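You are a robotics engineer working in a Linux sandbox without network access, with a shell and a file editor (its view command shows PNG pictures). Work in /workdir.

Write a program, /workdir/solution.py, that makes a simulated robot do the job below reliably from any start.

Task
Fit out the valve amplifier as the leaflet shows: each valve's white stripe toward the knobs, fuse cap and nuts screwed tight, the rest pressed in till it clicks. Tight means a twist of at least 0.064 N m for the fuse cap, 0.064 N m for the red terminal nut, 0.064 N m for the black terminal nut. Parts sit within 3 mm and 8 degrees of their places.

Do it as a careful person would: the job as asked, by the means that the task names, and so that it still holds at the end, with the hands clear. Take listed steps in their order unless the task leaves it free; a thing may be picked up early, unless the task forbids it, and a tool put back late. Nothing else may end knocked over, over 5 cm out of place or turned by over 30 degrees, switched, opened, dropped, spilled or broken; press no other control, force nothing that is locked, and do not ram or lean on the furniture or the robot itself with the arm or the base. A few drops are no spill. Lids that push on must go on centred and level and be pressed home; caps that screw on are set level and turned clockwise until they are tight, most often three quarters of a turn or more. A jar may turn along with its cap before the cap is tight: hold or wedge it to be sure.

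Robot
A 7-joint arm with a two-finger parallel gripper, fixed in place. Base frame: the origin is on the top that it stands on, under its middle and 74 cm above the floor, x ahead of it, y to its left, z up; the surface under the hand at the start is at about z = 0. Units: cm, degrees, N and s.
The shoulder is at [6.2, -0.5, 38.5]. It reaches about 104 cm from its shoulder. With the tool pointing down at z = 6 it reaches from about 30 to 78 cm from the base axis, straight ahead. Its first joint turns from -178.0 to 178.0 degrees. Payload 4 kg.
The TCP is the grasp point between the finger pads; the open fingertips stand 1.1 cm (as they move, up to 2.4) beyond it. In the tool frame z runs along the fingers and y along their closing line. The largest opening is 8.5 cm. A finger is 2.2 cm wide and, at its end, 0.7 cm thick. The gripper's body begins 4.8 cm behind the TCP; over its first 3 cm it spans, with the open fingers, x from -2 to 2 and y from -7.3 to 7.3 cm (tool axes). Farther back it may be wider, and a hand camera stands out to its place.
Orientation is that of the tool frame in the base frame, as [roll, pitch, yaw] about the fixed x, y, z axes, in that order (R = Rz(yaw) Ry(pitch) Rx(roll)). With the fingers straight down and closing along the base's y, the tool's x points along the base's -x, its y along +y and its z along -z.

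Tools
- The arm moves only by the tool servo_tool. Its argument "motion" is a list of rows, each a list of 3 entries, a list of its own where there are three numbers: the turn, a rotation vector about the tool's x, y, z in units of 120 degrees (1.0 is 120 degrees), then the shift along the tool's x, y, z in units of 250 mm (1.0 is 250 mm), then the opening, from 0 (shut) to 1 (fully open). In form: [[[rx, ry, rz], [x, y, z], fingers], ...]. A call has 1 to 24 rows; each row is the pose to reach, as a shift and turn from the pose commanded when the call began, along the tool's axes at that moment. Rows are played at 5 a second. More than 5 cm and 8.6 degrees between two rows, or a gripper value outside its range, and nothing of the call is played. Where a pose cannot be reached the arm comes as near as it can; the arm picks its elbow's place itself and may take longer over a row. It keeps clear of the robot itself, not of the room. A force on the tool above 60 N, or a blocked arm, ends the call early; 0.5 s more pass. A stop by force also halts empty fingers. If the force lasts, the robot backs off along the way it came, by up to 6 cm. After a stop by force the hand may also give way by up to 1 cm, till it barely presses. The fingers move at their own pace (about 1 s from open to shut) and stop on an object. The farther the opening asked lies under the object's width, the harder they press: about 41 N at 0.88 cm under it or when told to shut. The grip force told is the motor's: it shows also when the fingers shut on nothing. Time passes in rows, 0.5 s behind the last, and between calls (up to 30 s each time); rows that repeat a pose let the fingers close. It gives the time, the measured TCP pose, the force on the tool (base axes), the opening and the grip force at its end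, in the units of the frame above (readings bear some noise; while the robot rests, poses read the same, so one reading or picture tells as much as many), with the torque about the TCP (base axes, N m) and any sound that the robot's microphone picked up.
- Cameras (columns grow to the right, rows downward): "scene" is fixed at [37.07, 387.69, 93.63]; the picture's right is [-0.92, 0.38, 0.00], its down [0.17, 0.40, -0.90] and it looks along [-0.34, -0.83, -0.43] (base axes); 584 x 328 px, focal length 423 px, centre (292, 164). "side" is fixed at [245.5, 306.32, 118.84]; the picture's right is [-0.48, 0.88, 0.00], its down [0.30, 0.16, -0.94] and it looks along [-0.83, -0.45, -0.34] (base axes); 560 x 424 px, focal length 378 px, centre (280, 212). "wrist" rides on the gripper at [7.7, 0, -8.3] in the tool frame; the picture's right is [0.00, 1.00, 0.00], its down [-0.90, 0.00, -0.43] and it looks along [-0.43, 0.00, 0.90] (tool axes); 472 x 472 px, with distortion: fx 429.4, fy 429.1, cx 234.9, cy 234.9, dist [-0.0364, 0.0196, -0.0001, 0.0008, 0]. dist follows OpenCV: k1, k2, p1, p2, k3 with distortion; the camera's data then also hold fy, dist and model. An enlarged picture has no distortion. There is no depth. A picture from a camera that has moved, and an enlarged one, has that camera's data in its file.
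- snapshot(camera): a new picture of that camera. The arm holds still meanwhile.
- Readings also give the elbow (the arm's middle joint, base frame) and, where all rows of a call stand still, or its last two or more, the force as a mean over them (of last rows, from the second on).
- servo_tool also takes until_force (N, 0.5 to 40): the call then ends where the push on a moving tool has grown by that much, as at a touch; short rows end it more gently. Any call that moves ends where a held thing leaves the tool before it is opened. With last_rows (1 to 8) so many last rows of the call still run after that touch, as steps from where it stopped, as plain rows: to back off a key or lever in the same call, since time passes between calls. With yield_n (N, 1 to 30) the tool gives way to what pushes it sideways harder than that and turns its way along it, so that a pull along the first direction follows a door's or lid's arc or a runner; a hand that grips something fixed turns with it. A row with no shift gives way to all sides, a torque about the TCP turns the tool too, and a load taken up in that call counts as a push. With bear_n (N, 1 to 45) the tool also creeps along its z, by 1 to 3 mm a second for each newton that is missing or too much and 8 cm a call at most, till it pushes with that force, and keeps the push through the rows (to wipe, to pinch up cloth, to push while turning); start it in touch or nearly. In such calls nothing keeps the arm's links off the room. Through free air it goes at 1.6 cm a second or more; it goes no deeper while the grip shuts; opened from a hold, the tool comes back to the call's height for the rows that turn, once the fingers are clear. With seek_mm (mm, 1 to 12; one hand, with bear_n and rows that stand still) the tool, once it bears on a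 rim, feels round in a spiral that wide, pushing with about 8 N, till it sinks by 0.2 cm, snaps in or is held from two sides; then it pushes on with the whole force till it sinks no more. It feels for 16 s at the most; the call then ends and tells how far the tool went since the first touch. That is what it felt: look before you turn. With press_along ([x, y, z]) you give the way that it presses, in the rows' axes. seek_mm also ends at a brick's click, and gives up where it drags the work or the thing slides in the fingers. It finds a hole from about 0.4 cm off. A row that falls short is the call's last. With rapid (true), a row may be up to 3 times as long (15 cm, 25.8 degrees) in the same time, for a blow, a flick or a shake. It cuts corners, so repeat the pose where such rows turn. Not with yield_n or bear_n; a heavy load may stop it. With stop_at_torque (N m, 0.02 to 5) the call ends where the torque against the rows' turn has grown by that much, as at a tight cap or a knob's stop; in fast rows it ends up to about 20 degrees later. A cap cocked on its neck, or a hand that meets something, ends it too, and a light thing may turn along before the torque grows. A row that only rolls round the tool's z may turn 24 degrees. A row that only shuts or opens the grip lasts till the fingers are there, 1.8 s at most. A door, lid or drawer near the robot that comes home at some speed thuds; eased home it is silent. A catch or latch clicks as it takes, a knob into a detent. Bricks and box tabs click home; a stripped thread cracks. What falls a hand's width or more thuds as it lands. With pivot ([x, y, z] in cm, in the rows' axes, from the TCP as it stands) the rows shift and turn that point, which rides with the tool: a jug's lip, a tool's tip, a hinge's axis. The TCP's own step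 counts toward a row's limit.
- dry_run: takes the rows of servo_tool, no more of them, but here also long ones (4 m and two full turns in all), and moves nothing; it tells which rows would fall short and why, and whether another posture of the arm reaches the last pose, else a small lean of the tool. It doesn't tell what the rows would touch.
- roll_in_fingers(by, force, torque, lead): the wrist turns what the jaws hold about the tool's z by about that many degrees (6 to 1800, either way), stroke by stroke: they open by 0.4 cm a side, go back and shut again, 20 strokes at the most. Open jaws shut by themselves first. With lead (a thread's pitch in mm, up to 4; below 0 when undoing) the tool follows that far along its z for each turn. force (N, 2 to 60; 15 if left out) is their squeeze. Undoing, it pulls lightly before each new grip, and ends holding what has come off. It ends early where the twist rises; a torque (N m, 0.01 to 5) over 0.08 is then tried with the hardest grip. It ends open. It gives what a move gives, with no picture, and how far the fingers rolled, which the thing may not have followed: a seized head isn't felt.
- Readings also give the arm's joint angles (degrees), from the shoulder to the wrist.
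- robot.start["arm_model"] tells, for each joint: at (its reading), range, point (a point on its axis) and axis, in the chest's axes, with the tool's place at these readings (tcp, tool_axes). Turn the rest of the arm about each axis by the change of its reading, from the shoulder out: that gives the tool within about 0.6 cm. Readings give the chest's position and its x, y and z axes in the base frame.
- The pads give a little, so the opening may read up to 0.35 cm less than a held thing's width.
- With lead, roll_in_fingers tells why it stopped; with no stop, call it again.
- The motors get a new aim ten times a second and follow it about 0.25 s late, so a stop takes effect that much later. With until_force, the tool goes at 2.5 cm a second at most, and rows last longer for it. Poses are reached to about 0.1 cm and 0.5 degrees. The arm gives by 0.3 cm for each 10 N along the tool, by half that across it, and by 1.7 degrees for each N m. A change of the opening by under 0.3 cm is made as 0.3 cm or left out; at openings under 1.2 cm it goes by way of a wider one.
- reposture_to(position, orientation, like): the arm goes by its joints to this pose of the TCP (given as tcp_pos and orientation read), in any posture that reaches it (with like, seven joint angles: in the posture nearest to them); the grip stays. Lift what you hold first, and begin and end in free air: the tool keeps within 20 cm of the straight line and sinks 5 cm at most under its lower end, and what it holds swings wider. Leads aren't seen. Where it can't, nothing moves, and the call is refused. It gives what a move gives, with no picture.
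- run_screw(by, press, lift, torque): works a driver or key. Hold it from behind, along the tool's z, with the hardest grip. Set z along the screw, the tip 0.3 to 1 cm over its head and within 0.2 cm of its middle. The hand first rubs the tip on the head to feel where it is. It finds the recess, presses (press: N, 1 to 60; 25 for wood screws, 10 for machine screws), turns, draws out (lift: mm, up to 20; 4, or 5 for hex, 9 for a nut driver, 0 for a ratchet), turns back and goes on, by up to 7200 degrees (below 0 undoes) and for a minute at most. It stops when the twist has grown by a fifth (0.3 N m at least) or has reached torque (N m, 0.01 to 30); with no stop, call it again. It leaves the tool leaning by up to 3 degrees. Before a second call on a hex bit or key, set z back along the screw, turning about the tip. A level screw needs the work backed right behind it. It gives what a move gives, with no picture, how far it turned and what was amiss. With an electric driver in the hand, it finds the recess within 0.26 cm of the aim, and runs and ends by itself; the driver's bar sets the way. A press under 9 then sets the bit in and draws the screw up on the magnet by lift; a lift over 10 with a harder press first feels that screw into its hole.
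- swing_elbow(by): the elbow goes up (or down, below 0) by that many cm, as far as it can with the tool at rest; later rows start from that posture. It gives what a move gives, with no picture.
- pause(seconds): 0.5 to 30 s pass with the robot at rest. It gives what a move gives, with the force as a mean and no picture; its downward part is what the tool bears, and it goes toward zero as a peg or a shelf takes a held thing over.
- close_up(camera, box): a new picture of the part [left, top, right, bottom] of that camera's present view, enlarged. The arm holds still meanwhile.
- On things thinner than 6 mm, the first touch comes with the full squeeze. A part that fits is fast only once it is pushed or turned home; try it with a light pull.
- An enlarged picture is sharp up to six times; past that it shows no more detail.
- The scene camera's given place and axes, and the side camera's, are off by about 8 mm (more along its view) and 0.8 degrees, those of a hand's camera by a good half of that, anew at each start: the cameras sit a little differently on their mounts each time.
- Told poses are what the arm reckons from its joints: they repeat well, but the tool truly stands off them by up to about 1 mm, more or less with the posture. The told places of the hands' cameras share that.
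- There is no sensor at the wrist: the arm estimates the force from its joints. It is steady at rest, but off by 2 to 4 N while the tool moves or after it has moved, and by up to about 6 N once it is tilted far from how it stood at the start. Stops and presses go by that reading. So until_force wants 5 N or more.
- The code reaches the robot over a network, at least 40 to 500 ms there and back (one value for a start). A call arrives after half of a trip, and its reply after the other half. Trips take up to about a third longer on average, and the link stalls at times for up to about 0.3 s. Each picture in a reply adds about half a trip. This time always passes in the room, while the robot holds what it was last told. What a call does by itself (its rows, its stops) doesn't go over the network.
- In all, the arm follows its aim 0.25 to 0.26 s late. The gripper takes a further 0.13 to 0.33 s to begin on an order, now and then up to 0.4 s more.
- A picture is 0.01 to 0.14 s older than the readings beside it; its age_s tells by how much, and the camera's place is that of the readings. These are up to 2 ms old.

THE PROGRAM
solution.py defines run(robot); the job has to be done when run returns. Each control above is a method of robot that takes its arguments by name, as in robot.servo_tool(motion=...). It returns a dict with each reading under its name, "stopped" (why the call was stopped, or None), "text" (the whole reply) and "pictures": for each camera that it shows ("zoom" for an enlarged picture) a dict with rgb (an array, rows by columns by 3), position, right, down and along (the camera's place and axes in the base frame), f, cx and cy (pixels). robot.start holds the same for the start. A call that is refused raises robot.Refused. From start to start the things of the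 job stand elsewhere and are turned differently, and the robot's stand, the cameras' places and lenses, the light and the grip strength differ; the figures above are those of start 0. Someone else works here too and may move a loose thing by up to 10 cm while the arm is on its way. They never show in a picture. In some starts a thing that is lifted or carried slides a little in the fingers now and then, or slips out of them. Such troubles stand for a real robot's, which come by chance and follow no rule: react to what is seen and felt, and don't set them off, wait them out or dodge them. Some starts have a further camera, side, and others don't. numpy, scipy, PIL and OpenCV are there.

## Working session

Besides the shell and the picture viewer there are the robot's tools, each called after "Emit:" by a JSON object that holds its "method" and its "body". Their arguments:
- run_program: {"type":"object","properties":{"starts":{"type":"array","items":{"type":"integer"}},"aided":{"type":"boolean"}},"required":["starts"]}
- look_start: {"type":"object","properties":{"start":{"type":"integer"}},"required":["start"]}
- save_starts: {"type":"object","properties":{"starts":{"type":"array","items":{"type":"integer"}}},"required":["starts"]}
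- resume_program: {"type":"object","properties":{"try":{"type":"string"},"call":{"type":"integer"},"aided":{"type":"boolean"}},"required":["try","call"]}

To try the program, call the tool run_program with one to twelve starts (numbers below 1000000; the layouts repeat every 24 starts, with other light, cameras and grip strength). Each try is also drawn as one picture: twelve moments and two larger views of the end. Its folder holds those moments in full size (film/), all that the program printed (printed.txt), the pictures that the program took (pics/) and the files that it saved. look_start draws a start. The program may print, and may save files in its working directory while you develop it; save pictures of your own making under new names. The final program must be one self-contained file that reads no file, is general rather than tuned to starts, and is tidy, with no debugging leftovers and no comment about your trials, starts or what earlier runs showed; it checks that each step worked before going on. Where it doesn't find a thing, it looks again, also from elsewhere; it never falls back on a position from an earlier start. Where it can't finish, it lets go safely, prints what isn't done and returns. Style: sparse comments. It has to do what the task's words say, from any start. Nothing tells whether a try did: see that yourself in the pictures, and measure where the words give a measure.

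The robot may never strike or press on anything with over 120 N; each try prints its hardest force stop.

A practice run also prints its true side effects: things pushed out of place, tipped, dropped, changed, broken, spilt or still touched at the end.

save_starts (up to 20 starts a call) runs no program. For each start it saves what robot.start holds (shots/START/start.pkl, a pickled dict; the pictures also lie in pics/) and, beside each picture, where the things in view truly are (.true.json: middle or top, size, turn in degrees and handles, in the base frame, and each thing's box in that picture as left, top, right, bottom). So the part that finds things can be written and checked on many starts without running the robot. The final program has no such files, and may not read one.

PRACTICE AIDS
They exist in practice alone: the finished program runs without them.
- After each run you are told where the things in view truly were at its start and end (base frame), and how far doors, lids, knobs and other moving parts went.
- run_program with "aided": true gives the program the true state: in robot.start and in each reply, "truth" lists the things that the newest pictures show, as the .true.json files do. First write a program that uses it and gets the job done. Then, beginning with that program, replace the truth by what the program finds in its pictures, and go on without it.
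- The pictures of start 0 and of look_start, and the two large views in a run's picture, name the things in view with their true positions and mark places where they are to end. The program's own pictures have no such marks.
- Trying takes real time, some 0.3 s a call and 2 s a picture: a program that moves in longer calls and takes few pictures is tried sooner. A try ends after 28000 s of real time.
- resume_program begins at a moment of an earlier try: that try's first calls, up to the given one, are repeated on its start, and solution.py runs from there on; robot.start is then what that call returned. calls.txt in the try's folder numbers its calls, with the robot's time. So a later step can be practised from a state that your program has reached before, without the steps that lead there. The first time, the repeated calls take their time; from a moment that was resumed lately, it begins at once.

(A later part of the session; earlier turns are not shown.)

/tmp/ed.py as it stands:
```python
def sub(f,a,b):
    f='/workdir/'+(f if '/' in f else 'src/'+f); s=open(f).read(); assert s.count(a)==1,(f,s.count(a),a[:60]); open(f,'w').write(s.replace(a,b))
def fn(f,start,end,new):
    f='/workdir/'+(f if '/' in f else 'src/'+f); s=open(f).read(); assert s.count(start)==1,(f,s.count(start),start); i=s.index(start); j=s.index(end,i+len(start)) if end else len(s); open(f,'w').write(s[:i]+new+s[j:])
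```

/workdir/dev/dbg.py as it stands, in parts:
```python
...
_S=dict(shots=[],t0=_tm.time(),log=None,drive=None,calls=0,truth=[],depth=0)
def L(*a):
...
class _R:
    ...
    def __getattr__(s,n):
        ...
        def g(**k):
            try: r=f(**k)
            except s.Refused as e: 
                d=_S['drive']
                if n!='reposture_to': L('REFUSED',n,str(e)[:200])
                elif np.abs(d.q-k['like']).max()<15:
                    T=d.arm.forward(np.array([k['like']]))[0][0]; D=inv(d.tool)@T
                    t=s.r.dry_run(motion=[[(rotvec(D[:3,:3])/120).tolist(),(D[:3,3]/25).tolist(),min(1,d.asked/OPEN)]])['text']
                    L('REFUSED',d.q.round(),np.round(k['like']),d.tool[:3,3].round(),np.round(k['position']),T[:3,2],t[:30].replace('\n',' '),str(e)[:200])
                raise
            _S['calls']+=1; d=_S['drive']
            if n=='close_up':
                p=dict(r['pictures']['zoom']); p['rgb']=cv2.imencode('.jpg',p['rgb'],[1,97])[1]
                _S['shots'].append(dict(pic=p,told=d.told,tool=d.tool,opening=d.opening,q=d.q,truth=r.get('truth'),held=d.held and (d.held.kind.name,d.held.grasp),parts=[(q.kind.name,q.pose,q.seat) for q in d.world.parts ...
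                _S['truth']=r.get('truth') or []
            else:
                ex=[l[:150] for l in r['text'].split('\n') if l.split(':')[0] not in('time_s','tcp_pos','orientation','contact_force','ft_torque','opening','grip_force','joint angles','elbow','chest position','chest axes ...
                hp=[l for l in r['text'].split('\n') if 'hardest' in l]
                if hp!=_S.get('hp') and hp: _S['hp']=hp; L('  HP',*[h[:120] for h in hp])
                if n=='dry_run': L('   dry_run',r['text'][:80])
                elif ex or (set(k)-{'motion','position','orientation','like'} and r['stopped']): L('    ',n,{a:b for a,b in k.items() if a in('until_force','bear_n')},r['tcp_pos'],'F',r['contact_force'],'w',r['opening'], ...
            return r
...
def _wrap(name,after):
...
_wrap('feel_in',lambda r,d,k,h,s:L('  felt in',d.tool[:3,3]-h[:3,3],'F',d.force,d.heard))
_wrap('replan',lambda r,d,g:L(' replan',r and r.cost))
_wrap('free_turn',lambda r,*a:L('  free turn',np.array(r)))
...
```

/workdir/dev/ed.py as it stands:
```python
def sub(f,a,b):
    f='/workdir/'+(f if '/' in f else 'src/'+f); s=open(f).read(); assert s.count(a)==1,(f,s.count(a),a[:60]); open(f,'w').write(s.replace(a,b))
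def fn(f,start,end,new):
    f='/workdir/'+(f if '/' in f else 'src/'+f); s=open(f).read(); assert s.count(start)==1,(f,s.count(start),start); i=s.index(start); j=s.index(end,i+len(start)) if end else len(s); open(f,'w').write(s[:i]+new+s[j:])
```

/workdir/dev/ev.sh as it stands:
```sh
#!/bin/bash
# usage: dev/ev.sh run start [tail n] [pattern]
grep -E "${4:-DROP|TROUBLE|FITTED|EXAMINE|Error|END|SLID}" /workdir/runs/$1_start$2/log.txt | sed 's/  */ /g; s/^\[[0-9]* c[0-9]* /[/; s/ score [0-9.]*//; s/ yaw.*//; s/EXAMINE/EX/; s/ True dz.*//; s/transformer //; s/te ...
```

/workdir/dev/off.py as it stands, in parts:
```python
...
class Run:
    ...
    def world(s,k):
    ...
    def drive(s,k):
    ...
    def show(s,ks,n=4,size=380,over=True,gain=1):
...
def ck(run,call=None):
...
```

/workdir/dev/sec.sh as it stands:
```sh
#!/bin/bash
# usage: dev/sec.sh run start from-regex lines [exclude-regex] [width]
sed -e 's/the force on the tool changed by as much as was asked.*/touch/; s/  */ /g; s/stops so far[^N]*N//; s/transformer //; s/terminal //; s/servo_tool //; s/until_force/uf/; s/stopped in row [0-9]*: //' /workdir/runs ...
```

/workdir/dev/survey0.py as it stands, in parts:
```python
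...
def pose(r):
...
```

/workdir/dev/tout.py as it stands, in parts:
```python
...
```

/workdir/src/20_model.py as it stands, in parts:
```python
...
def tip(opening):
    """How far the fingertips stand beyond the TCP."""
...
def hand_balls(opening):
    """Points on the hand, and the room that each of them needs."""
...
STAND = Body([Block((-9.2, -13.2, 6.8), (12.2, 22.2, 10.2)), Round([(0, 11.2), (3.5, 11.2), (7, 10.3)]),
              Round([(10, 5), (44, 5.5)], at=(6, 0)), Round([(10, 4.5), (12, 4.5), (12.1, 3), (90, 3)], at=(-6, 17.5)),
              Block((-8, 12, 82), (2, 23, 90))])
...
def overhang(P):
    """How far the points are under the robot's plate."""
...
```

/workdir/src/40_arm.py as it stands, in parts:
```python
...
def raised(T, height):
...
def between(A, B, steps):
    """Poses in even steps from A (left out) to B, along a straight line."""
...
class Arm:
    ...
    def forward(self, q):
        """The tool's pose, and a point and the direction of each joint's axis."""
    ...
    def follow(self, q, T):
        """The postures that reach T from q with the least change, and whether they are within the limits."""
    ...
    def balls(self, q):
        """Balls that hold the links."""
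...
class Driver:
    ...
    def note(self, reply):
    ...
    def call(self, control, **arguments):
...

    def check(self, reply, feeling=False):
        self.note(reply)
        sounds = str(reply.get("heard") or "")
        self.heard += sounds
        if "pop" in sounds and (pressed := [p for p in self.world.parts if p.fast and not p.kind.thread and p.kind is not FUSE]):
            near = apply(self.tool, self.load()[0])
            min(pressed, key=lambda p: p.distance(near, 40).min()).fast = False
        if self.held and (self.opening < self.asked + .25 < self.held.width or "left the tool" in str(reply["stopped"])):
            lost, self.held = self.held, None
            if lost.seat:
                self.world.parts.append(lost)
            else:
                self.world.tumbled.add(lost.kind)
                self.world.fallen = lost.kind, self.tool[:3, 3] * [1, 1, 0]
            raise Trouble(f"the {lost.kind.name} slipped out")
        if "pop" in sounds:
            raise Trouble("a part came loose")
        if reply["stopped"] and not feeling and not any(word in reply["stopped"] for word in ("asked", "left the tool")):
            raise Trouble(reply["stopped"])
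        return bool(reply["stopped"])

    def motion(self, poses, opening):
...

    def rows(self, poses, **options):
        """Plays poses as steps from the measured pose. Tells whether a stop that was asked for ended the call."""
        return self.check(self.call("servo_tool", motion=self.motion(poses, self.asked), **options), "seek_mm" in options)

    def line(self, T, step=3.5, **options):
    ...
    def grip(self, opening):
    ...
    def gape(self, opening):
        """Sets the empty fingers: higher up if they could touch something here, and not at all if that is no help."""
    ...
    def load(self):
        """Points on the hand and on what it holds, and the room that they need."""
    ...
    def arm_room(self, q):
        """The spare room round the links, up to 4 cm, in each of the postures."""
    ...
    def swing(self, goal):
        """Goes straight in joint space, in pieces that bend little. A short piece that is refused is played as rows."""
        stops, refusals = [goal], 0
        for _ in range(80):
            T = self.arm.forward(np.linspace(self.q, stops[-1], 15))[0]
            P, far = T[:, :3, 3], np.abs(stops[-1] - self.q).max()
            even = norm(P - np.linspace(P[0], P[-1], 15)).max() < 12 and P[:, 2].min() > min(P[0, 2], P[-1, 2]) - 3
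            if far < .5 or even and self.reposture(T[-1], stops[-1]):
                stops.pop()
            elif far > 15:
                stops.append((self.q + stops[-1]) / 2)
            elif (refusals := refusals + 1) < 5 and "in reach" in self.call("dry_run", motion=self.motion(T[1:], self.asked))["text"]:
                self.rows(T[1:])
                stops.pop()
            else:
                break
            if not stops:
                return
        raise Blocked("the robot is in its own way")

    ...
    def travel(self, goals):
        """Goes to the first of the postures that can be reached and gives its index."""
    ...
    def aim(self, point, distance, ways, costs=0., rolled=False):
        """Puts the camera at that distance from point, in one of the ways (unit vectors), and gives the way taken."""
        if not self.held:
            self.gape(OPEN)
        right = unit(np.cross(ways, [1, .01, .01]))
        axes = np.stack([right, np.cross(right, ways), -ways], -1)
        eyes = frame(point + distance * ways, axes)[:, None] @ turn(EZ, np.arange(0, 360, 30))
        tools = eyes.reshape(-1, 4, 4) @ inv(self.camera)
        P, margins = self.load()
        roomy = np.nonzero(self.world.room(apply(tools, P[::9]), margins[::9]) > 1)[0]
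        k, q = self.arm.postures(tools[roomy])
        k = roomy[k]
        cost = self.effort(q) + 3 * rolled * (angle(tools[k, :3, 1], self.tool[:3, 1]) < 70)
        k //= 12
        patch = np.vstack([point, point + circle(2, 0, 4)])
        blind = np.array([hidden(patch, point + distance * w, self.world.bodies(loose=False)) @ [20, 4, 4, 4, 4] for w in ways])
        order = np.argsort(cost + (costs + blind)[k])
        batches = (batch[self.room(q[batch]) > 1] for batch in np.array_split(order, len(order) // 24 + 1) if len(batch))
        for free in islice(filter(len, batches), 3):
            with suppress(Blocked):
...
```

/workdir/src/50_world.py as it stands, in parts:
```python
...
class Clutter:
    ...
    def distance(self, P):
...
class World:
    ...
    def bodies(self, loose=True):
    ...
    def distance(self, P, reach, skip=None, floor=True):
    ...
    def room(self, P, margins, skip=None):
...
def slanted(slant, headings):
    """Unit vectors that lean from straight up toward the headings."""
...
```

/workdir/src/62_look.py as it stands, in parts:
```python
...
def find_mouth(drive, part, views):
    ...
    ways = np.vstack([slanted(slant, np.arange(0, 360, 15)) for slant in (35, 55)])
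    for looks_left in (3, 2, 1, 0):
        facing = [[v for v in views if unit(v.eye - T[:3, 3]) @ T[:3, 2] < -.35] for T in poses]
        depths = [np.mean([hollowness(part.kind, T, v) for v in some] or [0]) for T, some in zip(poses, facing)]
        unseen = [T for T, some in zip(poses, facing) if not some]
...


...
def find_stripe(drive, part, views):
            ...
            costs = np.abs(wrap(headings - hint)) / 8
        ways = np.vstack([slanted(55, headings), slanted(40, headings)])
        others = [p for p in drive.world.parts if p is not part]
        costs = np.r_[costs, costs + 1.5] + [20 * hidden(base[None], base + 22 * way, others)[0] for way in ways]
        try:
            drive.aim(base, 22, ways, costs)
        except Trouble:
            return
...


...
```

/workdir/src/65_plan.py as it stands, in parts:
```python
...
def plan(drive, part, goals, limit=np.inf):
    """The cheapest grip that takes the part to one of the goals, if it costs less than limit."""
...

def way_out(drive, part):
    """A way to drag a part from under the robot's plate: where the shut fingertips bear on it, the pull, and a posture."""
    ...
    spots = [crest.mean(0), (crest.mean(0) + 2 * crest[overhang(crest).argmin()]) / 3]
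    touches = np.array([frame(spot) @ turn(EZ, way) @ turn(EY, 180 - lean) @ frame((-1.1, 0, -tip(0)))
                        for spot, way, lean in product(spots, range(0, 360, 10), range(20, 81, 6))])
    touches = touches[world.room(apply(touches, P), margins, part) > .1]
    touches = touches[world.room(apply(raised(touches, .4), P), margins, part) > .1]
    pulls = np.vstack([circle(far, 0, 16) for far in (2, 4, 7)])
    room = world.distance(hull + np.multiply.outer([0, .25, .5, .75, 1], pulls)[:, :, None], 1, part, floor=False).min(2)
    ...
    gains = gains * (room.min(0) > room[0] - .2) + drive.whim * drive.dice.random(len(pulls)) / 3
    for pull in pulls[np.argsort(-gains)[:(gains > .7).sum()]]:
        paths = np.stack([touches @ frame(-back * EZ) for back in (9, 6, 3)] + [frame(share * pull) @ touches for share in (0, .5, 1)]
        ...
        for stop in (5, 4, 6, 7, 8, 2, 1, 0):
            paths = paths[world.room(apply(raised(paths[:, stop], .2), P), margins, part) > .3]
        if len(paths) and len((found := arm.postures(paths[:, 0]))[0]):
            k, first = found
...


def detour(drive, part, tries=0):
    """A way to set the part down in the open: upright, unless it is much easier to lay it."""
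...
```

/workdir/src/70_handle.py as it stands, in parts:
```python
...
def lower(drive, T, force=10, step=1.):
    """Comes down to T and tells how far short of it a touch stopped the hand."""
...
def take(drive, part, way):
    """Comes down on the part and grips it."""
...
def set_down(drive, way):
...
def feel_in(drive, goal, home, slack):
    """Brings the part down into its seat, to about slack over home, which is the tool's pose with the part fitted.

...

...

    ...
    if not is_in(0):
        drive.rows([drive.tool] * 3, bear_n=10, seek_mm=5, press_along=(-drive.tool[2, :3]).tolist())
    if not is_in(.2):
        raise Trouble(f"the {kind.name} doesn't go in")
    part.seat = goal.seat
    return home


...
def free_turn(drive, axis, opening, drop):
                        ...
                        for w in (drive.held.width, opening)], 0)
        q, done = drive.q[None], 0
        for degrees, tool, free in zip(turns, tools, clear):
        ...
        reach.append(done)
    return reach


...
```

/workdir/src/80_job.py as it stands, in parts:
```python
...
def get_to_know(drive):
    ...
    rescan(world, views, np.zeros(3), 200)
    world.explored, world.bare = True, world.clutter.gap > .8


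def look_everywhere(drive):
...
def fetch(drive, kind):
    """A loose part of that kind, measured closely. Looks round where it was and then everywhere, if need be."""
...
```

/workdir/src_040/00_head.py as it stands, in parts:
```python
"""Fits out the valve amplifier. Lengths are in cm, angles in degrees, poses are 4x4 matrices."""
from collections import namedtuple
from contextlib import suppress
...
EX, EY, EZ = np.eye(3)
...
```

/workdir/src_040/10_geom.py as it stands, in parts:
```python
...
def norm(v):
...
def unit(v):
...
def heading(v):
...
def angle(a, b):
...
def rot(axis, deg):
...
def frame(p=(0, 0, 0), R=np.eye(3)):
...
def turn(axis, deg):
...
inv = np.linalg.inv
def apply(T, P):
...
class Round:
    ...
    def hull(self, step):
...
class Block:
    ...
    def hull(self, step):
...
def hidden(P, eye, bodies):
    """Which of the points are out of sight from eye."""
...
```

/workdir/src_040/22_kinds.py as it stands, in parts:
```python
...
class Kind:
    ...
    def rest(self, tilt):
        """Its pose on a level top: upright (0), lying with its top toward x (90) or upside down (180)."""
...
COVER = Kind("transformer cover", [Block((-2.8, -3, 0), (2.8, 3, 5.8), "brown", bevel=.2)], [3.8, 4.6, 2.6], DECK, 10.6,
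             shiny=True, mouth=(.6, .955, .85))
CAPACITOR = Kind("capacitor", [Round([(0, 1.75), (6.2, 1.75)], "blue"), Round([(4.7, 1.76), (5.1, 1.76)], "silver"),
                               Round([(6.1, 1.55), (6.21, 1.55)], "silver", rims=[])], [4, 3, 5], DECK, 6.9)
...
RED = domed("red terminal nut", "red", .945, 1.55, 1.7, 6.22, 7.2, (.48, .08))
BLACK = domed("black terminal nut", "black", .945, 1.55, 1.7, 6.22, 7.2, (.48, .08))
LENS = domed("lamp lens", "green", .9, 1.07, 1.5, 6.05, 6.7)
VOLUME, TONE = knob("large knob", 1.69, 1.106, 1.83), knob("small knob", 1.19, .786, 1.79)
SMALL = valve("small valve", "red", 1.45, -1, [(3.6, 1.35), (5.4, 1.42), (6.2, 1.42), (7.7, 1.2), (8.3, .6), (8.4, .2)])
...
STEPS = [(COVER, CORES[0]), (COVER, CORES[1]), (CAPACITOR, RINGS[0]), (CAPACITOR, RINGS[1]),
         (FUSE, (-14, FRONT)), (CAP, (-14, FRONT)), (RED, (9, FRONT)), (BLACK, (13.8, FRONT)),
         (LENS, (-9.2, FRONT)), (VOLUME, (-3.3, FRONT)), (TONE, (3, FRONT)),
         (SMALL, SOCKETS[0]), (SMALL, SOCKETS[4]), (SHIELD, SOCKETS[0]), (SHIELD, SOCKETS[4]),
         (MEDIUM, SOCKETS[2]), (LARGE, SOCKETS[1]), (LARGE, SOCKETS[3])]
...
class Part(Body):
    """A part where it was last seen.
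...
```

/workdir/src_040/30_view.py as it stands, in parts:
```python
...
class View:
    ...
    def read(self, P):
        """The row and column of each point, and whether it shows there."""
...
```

```bash
cd /workdir; export OMP_NUM_THREADS=1 OPENBLAS_NUM_THREADS=1; python3 - <<'E'
exec(open('/workdir/dev/ed.py').read())
sub('65_plan.py','turn(EY, 180 - lean) @ frame((-1.1, 0, -tip(0)))','turn(EY, 180 + lean) @ frame((1.1, 0, -tip(0)))')
E
python3 dev/tout.py
```

```text
capacitor 8 -11.9 90 0 gap 0.1 None 0s None 1s
capacitor 8 -11.9 90 45 gap 1.1 None 0s None 0s
capacitor 8 -11.9 90 90 gap -0.4 None 0s None 1s
capacitor 8 -11.9 90 135 gap -0.2 None 0s None 1s
red terminal nut 8.5 -9 0 0 gap 0.2 None 0s None 1s
lamp lens 9 12 0 0 gap 2.9 None 0s None 1s
fuse 9 -10 90 40 gap 2.0 None 0s (56, 0, np.float64(0.8), array([ 2.7, -6.5,  0. ]), array([  24.,   83.,   56.,  115.,  -37.,   71., -118.])) 0s
small valve 10 -9.5 90 50 gap 1.1 None 0s None 1s
red terminal nut 8.6 -8.6 0 0 gap 0.0 None 0s None 1s
red terminal nut 8.6 -8.6 90 45 gap 0.0 None 0s None 1s
red terminal nut 8.6 -8.6 180 0 gap 0.0 None 0s None 1s
fuse cap 9 9 0 0 gap 0.5 None 0s None 1s
small knob -6 -11 0 0 gap 0.1 None 0s None 1s
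black terminal nut 3 -12 0 0 gap 0.3 None 0s None 1s
large valve 10 -10 90 45 gap 1.3 None 0s (38, 0, np.float64(0.6), array([4.9, 4.9, 0. ]), array([   6.,   44.,   22.,  128.,   -8.,   48., -158.])) 2s
```

```bash
cd /workdir; export OMP_NUM_THREADS=1 OPENBLAS_NUM_THREADS=1; cat > /tmp/t.py <<'E'
exec(open('/workdir/dev/off.py').read())
for run,c,cases in (('040_start131',465,[(CAPACITOR,8,-11.9,90,45),(RED,8.5,-9,0,0),(LENS,9,12,0,0)]),('040_start132',999,[(RED,8.6,-8.6,0,0),(BLACK,3,-12,0,0)])):
    d=ck(run,c); w=d.world; w.parts=[p for p in w.parts if overhang(p.middle)<-2]
    for kind,x,y,tilt,yaw in cases:
        part=Part(kind,frame((x,y,0))@turn(EZ,yaw)@kind.rest(tilt)); n=[]; hull=apply(part.pose,kind.hull)
        P, m = hand_balls(0)
        crest = hull[hull[:, 2] > hull[:, 2].max() - .15]
        spots = [crest.mean(0), (crest.mean(0) + 2 * crest[overhang(crest).argmin()]) / 3]
        for spot, way, lean in product(spots, range(0, 360, 10), range(20, 81, 6)):
            T=frame(spot) @ turn(EZ, way) @ turn(EY, 180 + lean) @ frame((1.1, 0, -tip(0))); W=apply(T,P)
            sp=[(W[:,2]-m).min()]+[(b.distance(W)-m).min() for b in (STAND,w.amp)]+[w.room(W,m)]
            n.append((min(sp[:3]),lean,way,*sp,P[(STAND.distance(W)-m).argmin()]))
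        n.sort(key=lambda x:-x[0]); print(kind.name,spots[1])
        for x in n[:3]: print('  ',np.array(x[:-1]),x[-1])
E
python3 /tmp/t.py; grep -n "def room" -A2 src/50_world.py
```

```text
capacitor [  6.93 -13.6    3.39]
   [  1.09  74.   270.     1.58   1.09   2.5  -10.46] [ 1.1  -0.78  1.9 ]
   [  1.06  74.   260.     1.58   1.06   2.5  -10.43] [ 1.1  -0.78  1.9 ]
   [  1.06  74.   280.     1.58   1.06   2.5  -10.43] [1.1  0.78 1.9 ]
red terminal nut [ 8.75 -9.    1.7 ]
   [ 0.18 68.    0.    1.13  0.18  2.5  -1.17] [1.1  0.78 2.44]
   [ 0.15 68.   10.    1.13  0.15  2.5  -1.16] [ 1.95  1.37 -2.7 ]
   [  0.15  68.   350.     1.13   0.15   2.5    0.15] [ 1.95 -1.37 -2.7 ]
lamp lens [ 9.24 12.    1.5 ]
   [-0.61 50.    0.    1.4  -0.61  0.2  -0.61] [ 1.95 -0.28 -2.81]
   [-0.61 50.    0.    1.4  -0.61 -0.04 -0.61] [ 1.95 -0.28 -2.81]
   [-0.71 50.   10.    1.4  -0.71 -0.21 -0.71] [ 1.35  4.19 -3.83]
red terminal nut [ 8.85 -8.6   1.7 ]
   [-0.11 74.   30.   -0.11 -0.01  0.13 -0.11] [0.55 0.78 2.44]
   [ -0.11  74.   250.    -0.11  -0.04   1.25  -0.11] [ 0.55 -0.78  2.44]
   [-0.11 74.   30.   -0.11  0.17 -0.05 -0.15] [0.55 0.78 2.44]
black terminal nut [  2.87 -12.22   1.7 ]
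   [  0.47  68.   280.     1.13   0.47   2.5    0.47] [ 1.1  -0.78  2.44]
   [  0.42  68.   290.     1.13   0.42   1.16   0.42] [1.1  0.78 2.44]
   [  0.35  68.   270.     1.13   0.35   2.5   -0.4 ] [ 1.1  -0.78  2.44]
73:    def room(self, P, margins, skip=None):
74-        return (self.distance(P, np.max(margins) + 2, skip) - margins).min(-1)
75-
```

```bash
cd /workdir; export OMP_NUM_THREADS=1 OPENBLAS_NUM_THREADS=1; python3 - <<'E'
exec(open('/workdir/dev/ed.py').read())
fn('65_plan.py','    spots = [crest.mean(0), (crest','    pulls = np.vstack','''    spots = np.array([crest.mean(0), (crest.mean(0) + 4 * crest[overhang(crest).argmin()]) / 5])
    R = (rot(EZ, np.arange(0, 360, 10))[:, None, None] @ rot(EY, np.arange(194, 261, 6))[:, None]
         @ rot(EZ, np.arange(0, 360, 45))).reshape(-1, 3, 3)
    lowest = np.clip(-20 * R[:, 2], -1, 1) * [1.1, .7, 0] + EZ * tip(0)
    touches = (frame(spots[:, None], R) @ frame(-lowest)).reshape(-1, 4, 4)
    for stride, height in ((15, 0), (1, 0), (1, .4)):
        touches = touches[world.room(apply(raised(touches, height), P[::stride]), margins[::stride], part) > 0]
    touches = touches[drive.dice.permutation(len(touches))[:300]]
''')
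sub('65_plan.py','P), margins, part) > .3]','P), margins, part) > .1]')
E
python3 dev/tout.py
```

```text
capacitor 8 -11.9 90 0 gap 0.1 None 0s None 0s
capacitor 8 -11.9 90 45 gap 1.1 None 0s None 0s
capacitor 8 -11.9 90 90 gap -0.4 None 0s None 0s
capacitor 8 -11.9 90 135 gap -0.2 None 0s None 0s
red terminal nut 8.5 -9 0 0 gap 0.2 None 0s None 0s
lamp lens 9 12 0 0 gap 2.9 None 0s None 0s
fuse 9 -10 90 40 gap 2.0 None 0s (56, 0, np.float64(0.8), array([ 2.7, -6.5,  0. ]), array([  24.,   83.,   56.,  115.,  -37.,   71., -118.])) 0s
small valve 10 -9.5 90 50 gap 1.1 None 0s (50, -10, np.float64(-0.0), array([ 6.5, -2.7,  0. ]), array([  5.,  62.,  34., 116., -19.,  62., -56.])) 0s
red terminal nut 8.6 -8.6 0 0 gap 0.0 None 0s None 0s
red terminal nut 8.6 -8.6 90 45 gap 0.0 None 0s None 0s
red terminal nut 8.6 -8.6 180 0 gap 0.0 None 0s None 0s
fuse cap 9 9 0 0 gap 0.5 None 0s (74, 0, np.float64(1.0), array([6.5, 2.7, 0. ]), array([  30.,   83.,   27.,   95.,  -30.,   89., -158.])) 0s
small knob -6 -11 0 0 gap 0.1 None 0s None 1s
black terminal nut 3 -12 0 0 gap 0.3 None 0s (62, -60, np.float64(0.9), array([-0., -7.,  0.]), array([ -37.,   86.,   56.,   98.,  -32.,   86., -127.])) 0s
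large valve 10 -10 90 45 gap 1.3 None 0s (50, 20, np.float64(0.5), array([4.9, 4.9, 0. ]), array([   7.,   53.,    0.,  118.,   12.,   58., -133.])) 4s
```

```bash
cd /workdir; export OMP_NUM_THREADS=1 OPENBLAS_NUM_THREADS=1; cat > /tmp/t.py <<'E'
exec(open('/workdir/dev/off.py').read())
import re
src=open('/workdir/src/65_plan.py').read(); src=src[src.index('def way_out'):src.index('def detour')]
src=src.replace("    touches = touches[drive.dice","    print('  touches',len(touches), sorted({(round(angle(T[:3,2],-EZ)),round(heading(-T[:3,2]))) for T in touches})[:8])\n    touches = touches[drive.dice").replace("        if len(paths) and","        print(pull[:2].round(),len(paths),end=' ') if len(paths) else 0\n        if len(paths) and").replace("    for pull in pulls[","    print('  pulls',(gains>.7).sum())\n    for pull in pulls[")
exec(src)
for run,c,cases in (('040_start131',465,[(CAPACITOR,8,-11.9,90,45),(RED,8.5,-9,0,0),(LENS,9,12,0,0)]),('040_start132',999,[(RED,8.6,-8.6,0,0),(TONE,-6,-11,0,0)])):
    d=ck(run,c); w=d.world; w.parts=[p for p in w.parts if overhang(p.middle)<-2 and (p.seat or not os.environ.get('E'))]
    for kind,x,y,tilt,yaw in cases:
        part=Part(kind,frame((x,y,0))@turn(EZ,yaw)@kind.rest(tilt)); print(kind.name); print('->',bool(way_out(d,part)))
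E
python3 /tmp/t.py; E=1 python3 /tmp/t.py
```

```text
capacitor
  touches 0 []
  pulls 42
-> False
red terminal nut
  touches 0 []
  pulls 43
-> False
lamp lens
  touches 0 []
  pulls 32
-> False
red terminal nut
  touches 0 []
  pulls 26
-> False
small knob
  touches 9 [(62, -70), (68, -70), (68, -60)]
  pulls 27
[ 3. -6.] 2 [ 5. -5.] 2 [-0. -4.] 2 [ 2. -4.] 2 [-4.  0.] 2 [ 3. -3.] 2 [ 6. -3.] 2 [-0. -2.] 2 [ 1. -2.] 2 [-1. -2.] 2 [ 4. -2.] 2 [-1. -1.] 2 [ 1. -1.] 2 [-2.  0.] 2 [-2.  1.] 1 [-2. -1.] 2 [ 2. -1.] 2 -> False
capacitor
  touches 0 []
  pulls 42
-> False
red terminal nut
  touches 1 [(68, 0)]
  pulls 43
[ 6. -3.] 1 -> True
lamp lens
  touches 0 []
  pulls 32
-> False
red terminal nut
  touches 0 []
  pulls 27
-> False
small knob
  touches 9 [(62, -70), (68, -70), (68, -60)]
  pulls 27
[ 3. -6.] 2 [ 5. -5.] 2 [-0. -4.] 2 [ 2. -4.] 2 [-4.  0.] 2 [ 3. -3.] 2 [ 6. -3.] 2 [-0. -2.] 2 [ 1. -2.] 2 [-1. -2.] 2 [ 4. -2.] 2 [-1. -1.] 2 [ 1. -1.] 2 [-2.  0.] 2 [-2.  1.] 1 [-2. -1.] 2 [ 2. -1.] 2 -> False
```

```bash
cd /workdir; export OMP_NUM_THREADS=1 OPENBLAS_NUM_THREADS=1; cat > /tmp/t.py <<'E'
exec(open('/workdir/dev/off.py').read())
for run in sys.argv[1:]:
    d=ck(run,1000); w=d.world; w.parts=[p for p in w.parts if p.seat and p.kind is COVER]; o=[]
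    for kind,r,tilt in ((RED,12.15,90),(CAPACITOR,13,90)):
      s=''
      for th in range(-105,61,15):
        part=Part(kind,turn(EZ,th)@frame((r,0,0))@turn(EZ,90)@kind.rest(tilt))
        s+='#' if w.amp.distance(apply(part.pose,kind.hull)).min()<0 else 'd' if way_out(d,part) else 'G' if detour(d,part) else '.'
      o.append(s)
    print(run,apply(inv(w.amp.pose),np.zeros(3))[:2].round(),round(heading(w.amp.pose[:3,0])),o,flush=True)
E
python3 /tmp/t.py 040_start131 040_start132 040_start136 > /tmp/a.txt & python3 /tmp/t.py 040_start128 040_start120 040_start139; wait; cat /tmp/a.txt
```

```text
040_start128 [ 14. -31.] -90 ['....ddd.....', '....dddddd..']
040_start120 [ 14. -26.] -135 ['.dd.....ddd.', 'dddd.dddddd.']
040_start139 [ 19. -31.] -135 ['.d.d...dddd.', 'dddd.dddddd.']
040_start131 [ 19. -31.] -90 ['....dddd....', '....dddddd..']
040_start132 [ 14. -31.] -135 ['.dd....dddd.', 'dddd.dddddd.']
040_start136 [  9. -26.] -135 ['.d......ddd.', 'ddd..dddddd.']
```

```bash
cd /workdir; dev/sec.sh 040 136 'STEP red' 22 'refit|stripe' 170; grep -h "felt in" runs/040_*/log.txt runs/039_*/log.txt | sed 's/.*felt in//; s/[][]/ /g' | awk '{f=sqrt($5*$5+$6*$6); n++; if(f>8){m++; printf "%.0f ",f}} END{print "\n",m,n}'; grep -h TROUBLE runs/040_*/log.txt | sed 's/.*TROUBLE//; s/the [a-z ]* \(slipped\|isn.t\|doesn\|has\)/X \1/' | cut -c1-60 | sort | uniq -c | sort -rn
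```

```text
[c629 p108] STEP red nut (9, -6.8)
[c635 p110] EXAMINE red nut [ 17.01 -35.36 0.85] score 1.05 err [-0.02 -0.05 -0.01] tilt 0.0 0 yaw 0.0 117.0 False
[c635 p110] plan 5.8 goal [ 13.59 -13.57 6.28] 0 hold [1.11 0. 2.94] lean 24/23 open 2.2 2.2
[c651 p112] took w 1.84 1.89
[c667 p113] inhand [-0.02 -0.15 0.04] 0.51 0.5 490 err [ 0.05 -0.05 0.05] tilt 0.2 0 yaw 164.7 -77.0
[c668 p114] amp shift [ 0.04 -0.06 0.01]
[c668 p114] free turn [32 28]
[c671 p114] {'uf': 7} [14.9, -13.7, 10.18] F [0.5, -1.6, -0.6] w 1.84 touch
[c672 p115] inhand [ 0.02 -0.6 -0.02] 0.5 0.5 490 err [0.13 0.04 0.08] tilt 0.2 0 yaw -167.1 -49.0
[c673 p115] {'bear_n': 10} [14.92, -13.56, 9.54] F [3.4, -16.8, 4.9] w 1.84 the tool went since the first touch: [-0.05, 0.06, -0.07]
[c673 p115] felt in [0.04 0.08 0.37] F [ 3.4 -16.8 4.9] 
[c675 p115] HP hardest press of base, trunk or arm so far: 69 N
[c675 p115] {} [14.62, -14.36, 9.51] F [0.2, -1.3, 0.4] w 1.84 out of reach, approached as far as the arm can: row 7 (row 7: the arm would meet the robot's body; short by
[c675 p115] TROUBLE the arm was blocked (upper arm on something outside); the commanded pose is now the measured one
[c677 p115] STEP red nut (9, -6.8)
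[c677 p115] plan 5.4 goal [ 13.59 -13.57 6.28] 0 hold [1.2 0. 2.63] lean 23/23 open 2.2 2.2
[c687 p116] took w 1.84 1.89
[c687 p116] free turn [20 44]
[c690 p116] turned 64 9.32 False h 0.38
[c695 p116] turned 128 9.28 False h 0.36
[c700 p116] {} [14.88, -13.89, 9.26] F [1.4, 1.4, -0.8] w 1.89 the torque grew by the amount asked; the commanded pose is now the measured one
[c700 p116] turned 192 9.28 14 h 0.35
9 17 18 9 
 4 315
     12  X slipped out
      6  no way to grip the capacitor
      4  no free way there
      4  X has moved
      3  X isn't tight
      2  something is in the way
      1  the part slid in the fingers
      1  stopped in row 7: the arm was blocked (upper arm on somethi
      1  X doesn't go in
```

```bash
cd /workdir; grep -h "out of reach" runs/040_*/log.txt runs/039_*/log.txt | sed 's/  */ /g' | cut -c1-330 | head -8; grep -c "out of reach" runs/040_*/log.txt runs/039_*/log.txt | grep -v ':0'; sed -n '673,676p' runs/040_start136/calls.txt | cut -c1-200; python3 - <<'E'
exec(open('/workdir/dev/off.py').read())
R=Run('040_start136')
for k in (113,114,115): 
    q=R.shots[k]['q']; print(q,R.arm.forward(q[None])[1][0,[3,5]].round().tolist())
d=R.drive(114); print(d.world.walls.distance(d.arm.balls(d.q[None])[0],30).round(), STAND.distance(d.arm.balls(d.q[None])[0],30).round())
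E
```

```text
[1003 c675 p115] servo_tool {} [14.62, -14.36, 9.51] F [0.2, -1.3, 0.4] w 1.84 out of reach, approached as far as the arm can: row 7 (row 7: the arm would meet the robot's body; short by 0.2 cm and 8.0 degrees) the upper arm leant on something, up to 70 N stopped in row 7: the arm was blocked (upper arm on something outside); th
runs/040_start136/log.txt:1
673 1356.4 s servo_tool
674 1357.4 s servo_tool
675 1360.1 s servo_tool
676 1361.5 s servo_tool
[ -65.4   41.3  -25.7  137.  -141.5  -35.9  -25.8] [[17.0, -25.0, 70.0], [26.0, -20.0, 40.0]]
[ -50.5   45.   -22.9  141.7 -122.1  -32.5  -30.1] [[24.0, -23.0, 68.0], [28.0, -14.0, 38.0]]
[ -68.6   45.9  -20.6  136.  -143.5  -29.5  -30.5] [[16.0, -28.0, 68.0], [23.0, -23.0, 38.0]]
[[30. 30. 30. 30. 30. 30. 30. 30. 30. 30. 30.]] [[30. 25. 22. 21. 26. 18. 11. 30. 30. 18. 23.]]
```

```bash
cd /workdir; grep -h " mouth" runs/040_*/log.txt runs/039_*/log.txt | sed 's/  */ /g; s/^\[[0-9]* c[0-9]* //' | grep shield | sed 's/.*shield//' | tr '\n' ';' | cut -c1-2000; echo; dev/ev.sh 040 134 22 'mouth|TROUBLE|FITTED|EXAMINE|plan'
```

```text
 [0. 2.31] 1; [0. 0.03] 1; [0. 2.42] 1; [2.53 0. ] 1; [0.12 0. ] 1; [0.14 0. ] 1; [0.2 0. ] 1; [0. 1.99] 1; [ 0. -0.] 1; [1.98 0. ] 1; [0.02 0. ] 1; [0. 2.42] 1; [0. 0.33] 1; [0. 1.77] 1; [0. 2.28] 1; [1.8 0. ] 1; [2.06 0. ] 1; [0.12 0. ] 1; [0.14 0. ] 1; [2.02 0. ] 1; [0.22 0. ] 1; [0. 0.1] 1; [2.4 0. ] 1; [2. 0.] 1; [1.56 0. ] 1; [0. 0.01] 1; [2.28 0. ] 1; [0. 1.89] 1; [0.08 0. ] 1; [0.05 0. ] 1; [1.7 0. ] 1; [0. 1.95] 1; [0. 0.21] 1; [0. 0.01] 1; [0.12 0. ] 1; [0. 0.2] 1; [0.25 0. ] 1; [0. 0.32] 1; [0.12 0. ] 1; [0. 0.] 1; [0. 0.03] 1; [0.42 0. ] 1; [0. 0.2] 1; [0.38 0. ] 1; [0. 0.38] 1; [0. 0.37] 1; [0. 0.48] 1; [0.1 0. ] 1; [2.27 0. ] 1; [0. 0.01] 1; [0. 2.43] 1; [1.88 0. ] 1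; [2.6 0. ] 1; [1.98 0. ] 1; [ 0. -0.01] 1; [ 0. -0.01] 1; [ 0. -0.03] 1; [0.14 0. ] 1; [0. 0.06] 1; [0. 0.01] 1; [2.21 0. ] 1; [1.96 0. ] 1; [1.77 0. ] 1;

[p140] mouth valve shield [0. 2.4] 1
[p140] EX valve shield [32.0 27.6 2.0] err [ 0.0 -0.2 -0.0] tilt 90.0 90
[p140] plan 4.7 goal [46.7 32.5 0. ] 0 hold [0.7 0. 7.4] lean 19/70 open 2.2 2.2
[p141] TROUBLE something is in the way
[p143] mouth valve shield [0. 0.3] 1
[p143] EX valve shield [31.6 27.4 1.9] tilt 90.0 90
[p143] plan 4.2 goal [46.7 32.5 0. ] 0 hold [-1.1 0. 7.8] lean 30/60 open 2.2 2.2
[p144] TROUBLE something is in the way
[p146] mouth valve shield [0. 1.7] 1
[p146] EX valve shield [31.5 27.5 1.9] err [-0.2 -0.0 -0.0] tilt 90.0 90
[p146] plan 6.8 goal [37.3 1.1 5.6] 0 hold [-0.3 0. 7.8] lean 60/29 open 2.2 2.2
[p151] TROUBLE the valve shield doesn't go in
[p152] replan 0.8
[p153] FITTED capacitor
[p155] EX valve shield [ 39.0 -24.4 9.5] NONE
[p158] mouth valve shield [0. 2.2] 1
[p158] EX valve shield [ 37.1 -23.1 4.9 ] [ 37.4 -23.5 4.9] 180.0 False
[p158] plan 8.0 goal [49.1 28.2 2.0] 90 hold [0.9 0. 1.6] lean 44/45 open 1.2 2.2
[p163] mouth valve shield [1.8 0. ] 1
[p163] EX valve shield [46.6 32.5 1.9] tilt 90.0 90
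[p163] plan 5.1 goal [37.3 1.1 5.6] 0 hold [-0.3 0. 7.8] lean 60/30 open 2.2 2.2
[p168] FITTED valve shield
```

```bash
cd /workdir; export OMP_NUM_THREADS=1; dev/sec.sh 040 134 'p138\] STEP' 32 'stripe|STEP' 130 | grep -v "refit.*0.15" | head -24; python3 - <<'E'
exec(open('/workdir/dev/off.py').read())
R=Run('040_start134'); R.show([138,139,140,142,144,145],3,400)
E
```

```text
[c1416 p140] refit valve shield 0.5 share 0.72 err [ 0.08 -0.23 -0.19] tilt 90.4 90 yaw -44.8 127.0
[c1416 p140] mouth valve shield [0. 2.42] 1
[c1416 p140] refit valve shield 0.5 share 0.43 err [ 0.02 -0.29 -0.24] tilt 89.8 90 yaw 129.1 127.0
[c1416 p140] EXAMINE valve shield [32.03 27.65 2.05] score 0.91 err [ 0.01 -0.28 -0.08] tilt 90.0 90 yaw -145.0 127.0 False
[c1416 p140] plan 4.7 goal [46.71 32.51 0. ] 0 hold [0.7 0. 7.45] lean 19/70 open 2.2 2.2
[c1420 p141] refit valve shield 0.2 share 0.92 err [-0.16 -0.13 -0.13] tilt 90.0 90 yaw -152.5 127.0
[c1424 p141] {'uf': 10} [33.22, 25.27, 4.73] F [-0.3, -2.1, 0.9] w 6.34 touch
[c1424 p141] TROUBLE something is in the way
[c1430 p143] refit valve shield 0.5 share 0.57 err [-0.2 -0.18 -0.17] tilt 90.2 90 yaw -107.2 127.0
[c1430 p143] mouth valve shield [0. 0.33] 1
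[c1430 p143] refit valve shield 0.5 share 0.57 err [-0.2 -0.18 -0.17] tilt 90.1 90 yaw -124.2 127.0
[c1430 p143] EXAMINE valve shield [31.64 27.47 1.97] score 1.23 err [-0.2 -0.2 -0.1] tilt 90.0 90 yaw -143.1 127.0 False
[c1430 p143] plan 4.2 goal [46.71 32.51 0. ] 0 hold [-1.16 0. 7.87] lean 30/60 open 2.2 2.2
[c1438 p144] refit valve shield 0.2 share 0.96 err [-0.22 -0.05 -0.11] tilt 90.0 90 yaw -143.0 127.0
[c1440 p144] {'uf': 10} [33.28, 25.2, 5.11] F [-0.6, -0.1, -0.9] w 6.34 touch
[c1440 p144] TROUBLE something is in the way
[c1446 p146] mouth valve shield [0. 1.77] 1
[c1446 p146] EXAMINE valve shield [31.58 27.55 1.99] score 1.24 err [-0.27 -0.02 -0.09] tilt 90.0 90 yaw 37.1 127.0 False
[c1446 p146] plan 6.8 goal [37.34 1.13 5.62] 0 hold [-0.37 0. 7.84] lean 60/29 open 2.2 2.2
[c1456 p147] refit valve shield 0.2 share 0.71 err [-0.13 0.06 -0.02] tilt 90.0 90 yaw 37.0 127.0
[c1465 p148] took w 4.07 4.1
[c1499 p149] inhand [ 0.1 0.83 -0.05] 0.32 0.31 718 err [-0.15 -0.26 0.15] tilt 0.3 179 yaw -90.6 90.0
[c1500 p150] amp shift [-0.19 -0.16 -0. ]
[c1504 p150] {'uf': 7} [36.85, 1.16, 21.58] F [0.0, -0.6, 0.7] w 4.07 touch
```

View /workdir/pics/t.png

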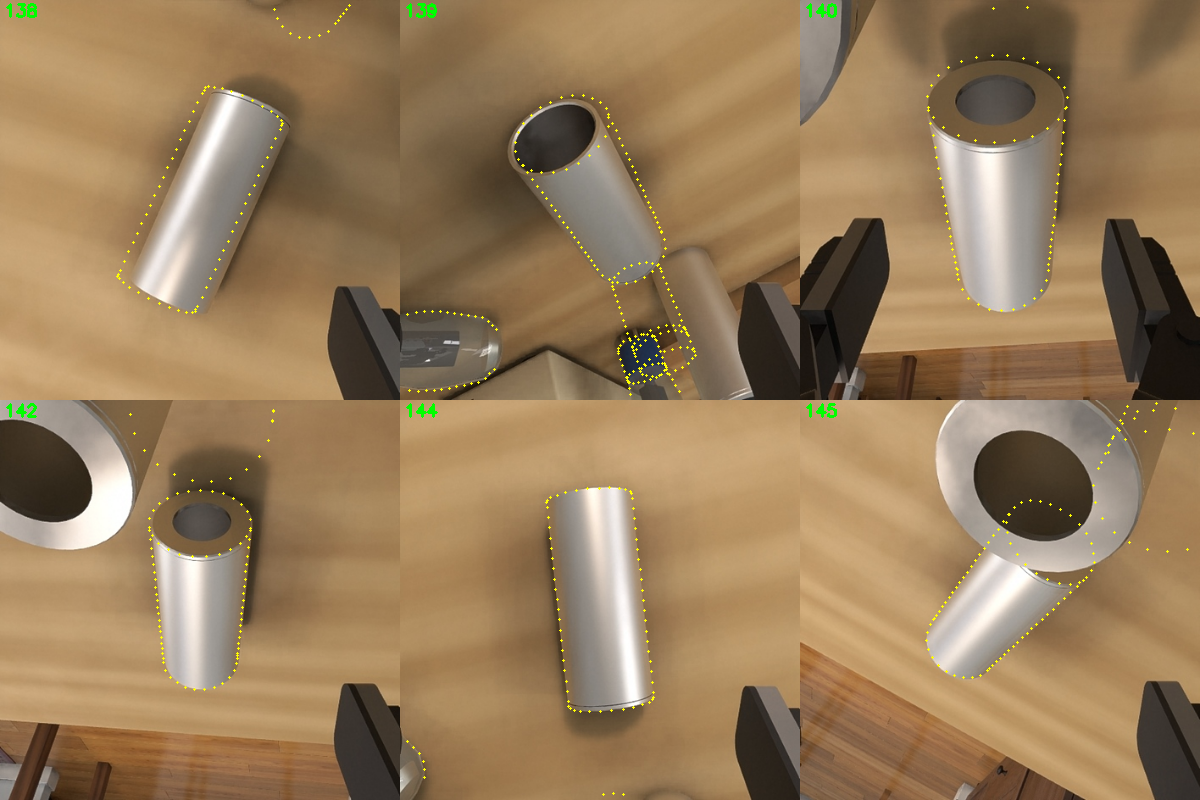

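```bash
cd /workdir; export OMP_NUM_THREADS=1 OPENBLAS_NUM_THREADS=1; python3 - <<'E'
exec(open('/workdir/dev/ed.py').read())
sub('40_arm.py','''        blind = np.array([hidden(patch, point + distance * w, self.world.bodies(loose=False)) @ [20, 4, 4, 4, 4] for w in ways])
''','''        others = [b for b in self.world.bodies() if not isinstance(b, Part) or b.distance(point[None])[0] > .3]
        blind = np.array([hidden(patch, point + distance * way, others) @ [20, 4, 4, 4, 4] for way in ways])
''')
sub('62_look.py','''        ways = np.vstack([slanted(55, headings), slanted(40, headings)])
        others = [p for p in drive.world.parts if p is not part]
        costs = np.r_[costs, costs + 1.5] + [20 * hidden(base[None], base + 22 * way, others)[0] for way in ways]
        try:
            drive.aim(base, 22, ways, costs)
''','''        try:
            drive.aim(base, 22, np.vstack([slanted(55, headings), slanted(40, headings)]), np.r_[costs, costs + 1.5])
''')
sub('62_look.py','''    for looks_left in (3, 2, 1, 0):
        facing = [[v for v in views if unit(v.eye - T[:3, 3]) @ T[:3, 2] < -.35] for T in poses]
''','''    others = [b for b in drive.world.bodies() if b is not part]
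    for looks_left in (3, 2, 1, 0):
        facing = [[v for v in views if unit(v.eye - T[:3, 3]) @ T[:3, 2] < -.35 and not hidden(T[None, :3, 3], v.eye, others)[0]]
                  for T in poses]
''')
sub('40_arm.py','''    def check(self, reply, feeling=False):
        self.note(reply)
''','''    def check(self, reply, feeling=False):
        before = self.tool
        self.note(reply)
''')
sub('40_arm.py','near = apply(self.tool, self.load()[0])','near = apply(np.array([before, *between(before, self.tool, 8)]), self.load()[0])')
sub('40_arm.py','''            elif (refusals := refusals + 1) < 5 and "in reach" in self.call("dry_run", motion=self.motion(T[1:], self.asked))["text"]:''','''            elif (refusals := refusals + 1) < 5 and self.allows(T[1:], self.asked):''')
sub('40_arm.py','''    def rows(self, poses, **options):''','''    def allows(self, poses, opening):
        return "every row is in reach" in self.call("dry_run", motion=self.motion(poses, opening))["text"]

    def rows(self, poses, **options):''')
fn('70_handle.py','        q, done = drive.q[None], 0','    return reach','''        q, count = drive.q[None], 0
        for tool, free in zip(tools, clear):
            q, good = drive.arm.follow(q, raised(tool, -drop / 2))
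            if not (free and good[0] and drive.arm_room(q)[0] > 0):
                break
            count += 1
        while count and not drive.allows(raised(tools[:count], -drop), opening):
            count -= 1
        reach.append(4 * count)
''')
sub('70_handle.py','''        drive.rows([drive.tool] * 3, bear_n=10, seek_mm=5, press_along=(-drive.tool[2, :3]).tolist())
''','''        drive.rows([drive.tool] * 3, bear_n=10, seek_mm=5, press_along=(-drive.tool[2, :3]).tolist())
        if norm(drive.force[:2]) > 8:
            drive.line(frame(drive.force * [1, 1, 0] / 70) @ drive.tool)
''')
sub('80_job.py','''    world.explored, world.bare = True, world.clutter.gap > .8
''','''    world.explored = True
    # A tall part that has been overlooked could be knocked over.
    if Counter(kind for kind, _ in STEPS if kind.height > 4) - Counter(p.kind for p in world.parts):
        look_everywhere(drive)
    world.bare = world.clutter.gap > .8
''')
sub('00_head.py','from collections import namedtuple','from collections import Counter, namedtuple')
sub('dev/dbg.py',"if n=='dry_run': L('   dry_run',r['text'][:80])","if n=='dry_run': 'every row is in' in r['text'] or L('   dry_run',r['text'][:120].replace('\\n',' '))")
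sub('dev/dbg.py',"_wrap('replan'","_wrap('way_out',lambda r,d,p:L(' way_out',r and (round(angle(r[0][:3,2],-EZ)),r[1].round(1))))\n_wrap('look_everywhere',lambda r,d:L('SURVEY'))\n_wrap('replan'")
E
cat > dev/under.py <<'E'
LIMIT=2000
_work=work
def work(drive):
    w=drive.world; n=int(abs(drive.mount[0]*1e6))%1000
    try: n=_S['R'].start['truth'] and int(_os.getcwd().split('start')[-1].split('/')[0])
    except Exception: pass
    cases=[(RED,0,12.3),(CAPACITOR,90,13.2),(BLACK,90,12.3),(LENS,0,12.4),(TONE,0,12.8),(SMALL,90,13)]
    for j in range(3):
        kind,tilt,r=cases[(n+j)%6]; part=fetch(drive,kind); done=False
        for th in (30,-30,45,-45,-60,-75,15,-15):
            v=Part(kind,turn(EZ,th)@frame((r,0,0))@turn(EZ,90)@kind.rest(tilt)); w.parts.append(v); out=way_out(drive,v); w.parts.remove(v)
            if not out or norm(out[1])<6: continue
            touch,pull,posture=out; goal=Part(kind,frame(pull)@v.pose); way=plan(drive,part,[goal])
            if not way: continue
            L('CASE',kind.name,tilt,th,v.middle); take(drive,part,way); set_down(drive,way)
            drive.gape(0); drive.travel([posture]); drive.grip(0); T=frame(pull)@touch
            drive.line(raised(T,.4)@frame(-9*EZ)); drive.line(raised(T,.4),1); lower(drive,raised(T,-.25),6,.1); L('touch',drive.tool[:3,3]-T[:3,3],drive.force)
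            drive.line(raised(touch,-.2),.6); L('dragged',drive.force); drive.line(raised(drive.tool,.4)); drive.line(drive.tool@frame(-9*EZ))
            w.parts.remove(part); w.tumbled.add(kind); w.fallen=kind,goal.middle*[1,1,0]; done=True; break
        if done:
            STEPS[:]=[s for s in STEPS if s[0] is kind]
            return _work(drive)
def screw_on(drive,goal,home):
    feel_in(drive,goal,home,goal.kind.thread[0]+.12); return True
E
dev/build.sh dev/dbg.py dev/under.py
```

```text
(no output)
```

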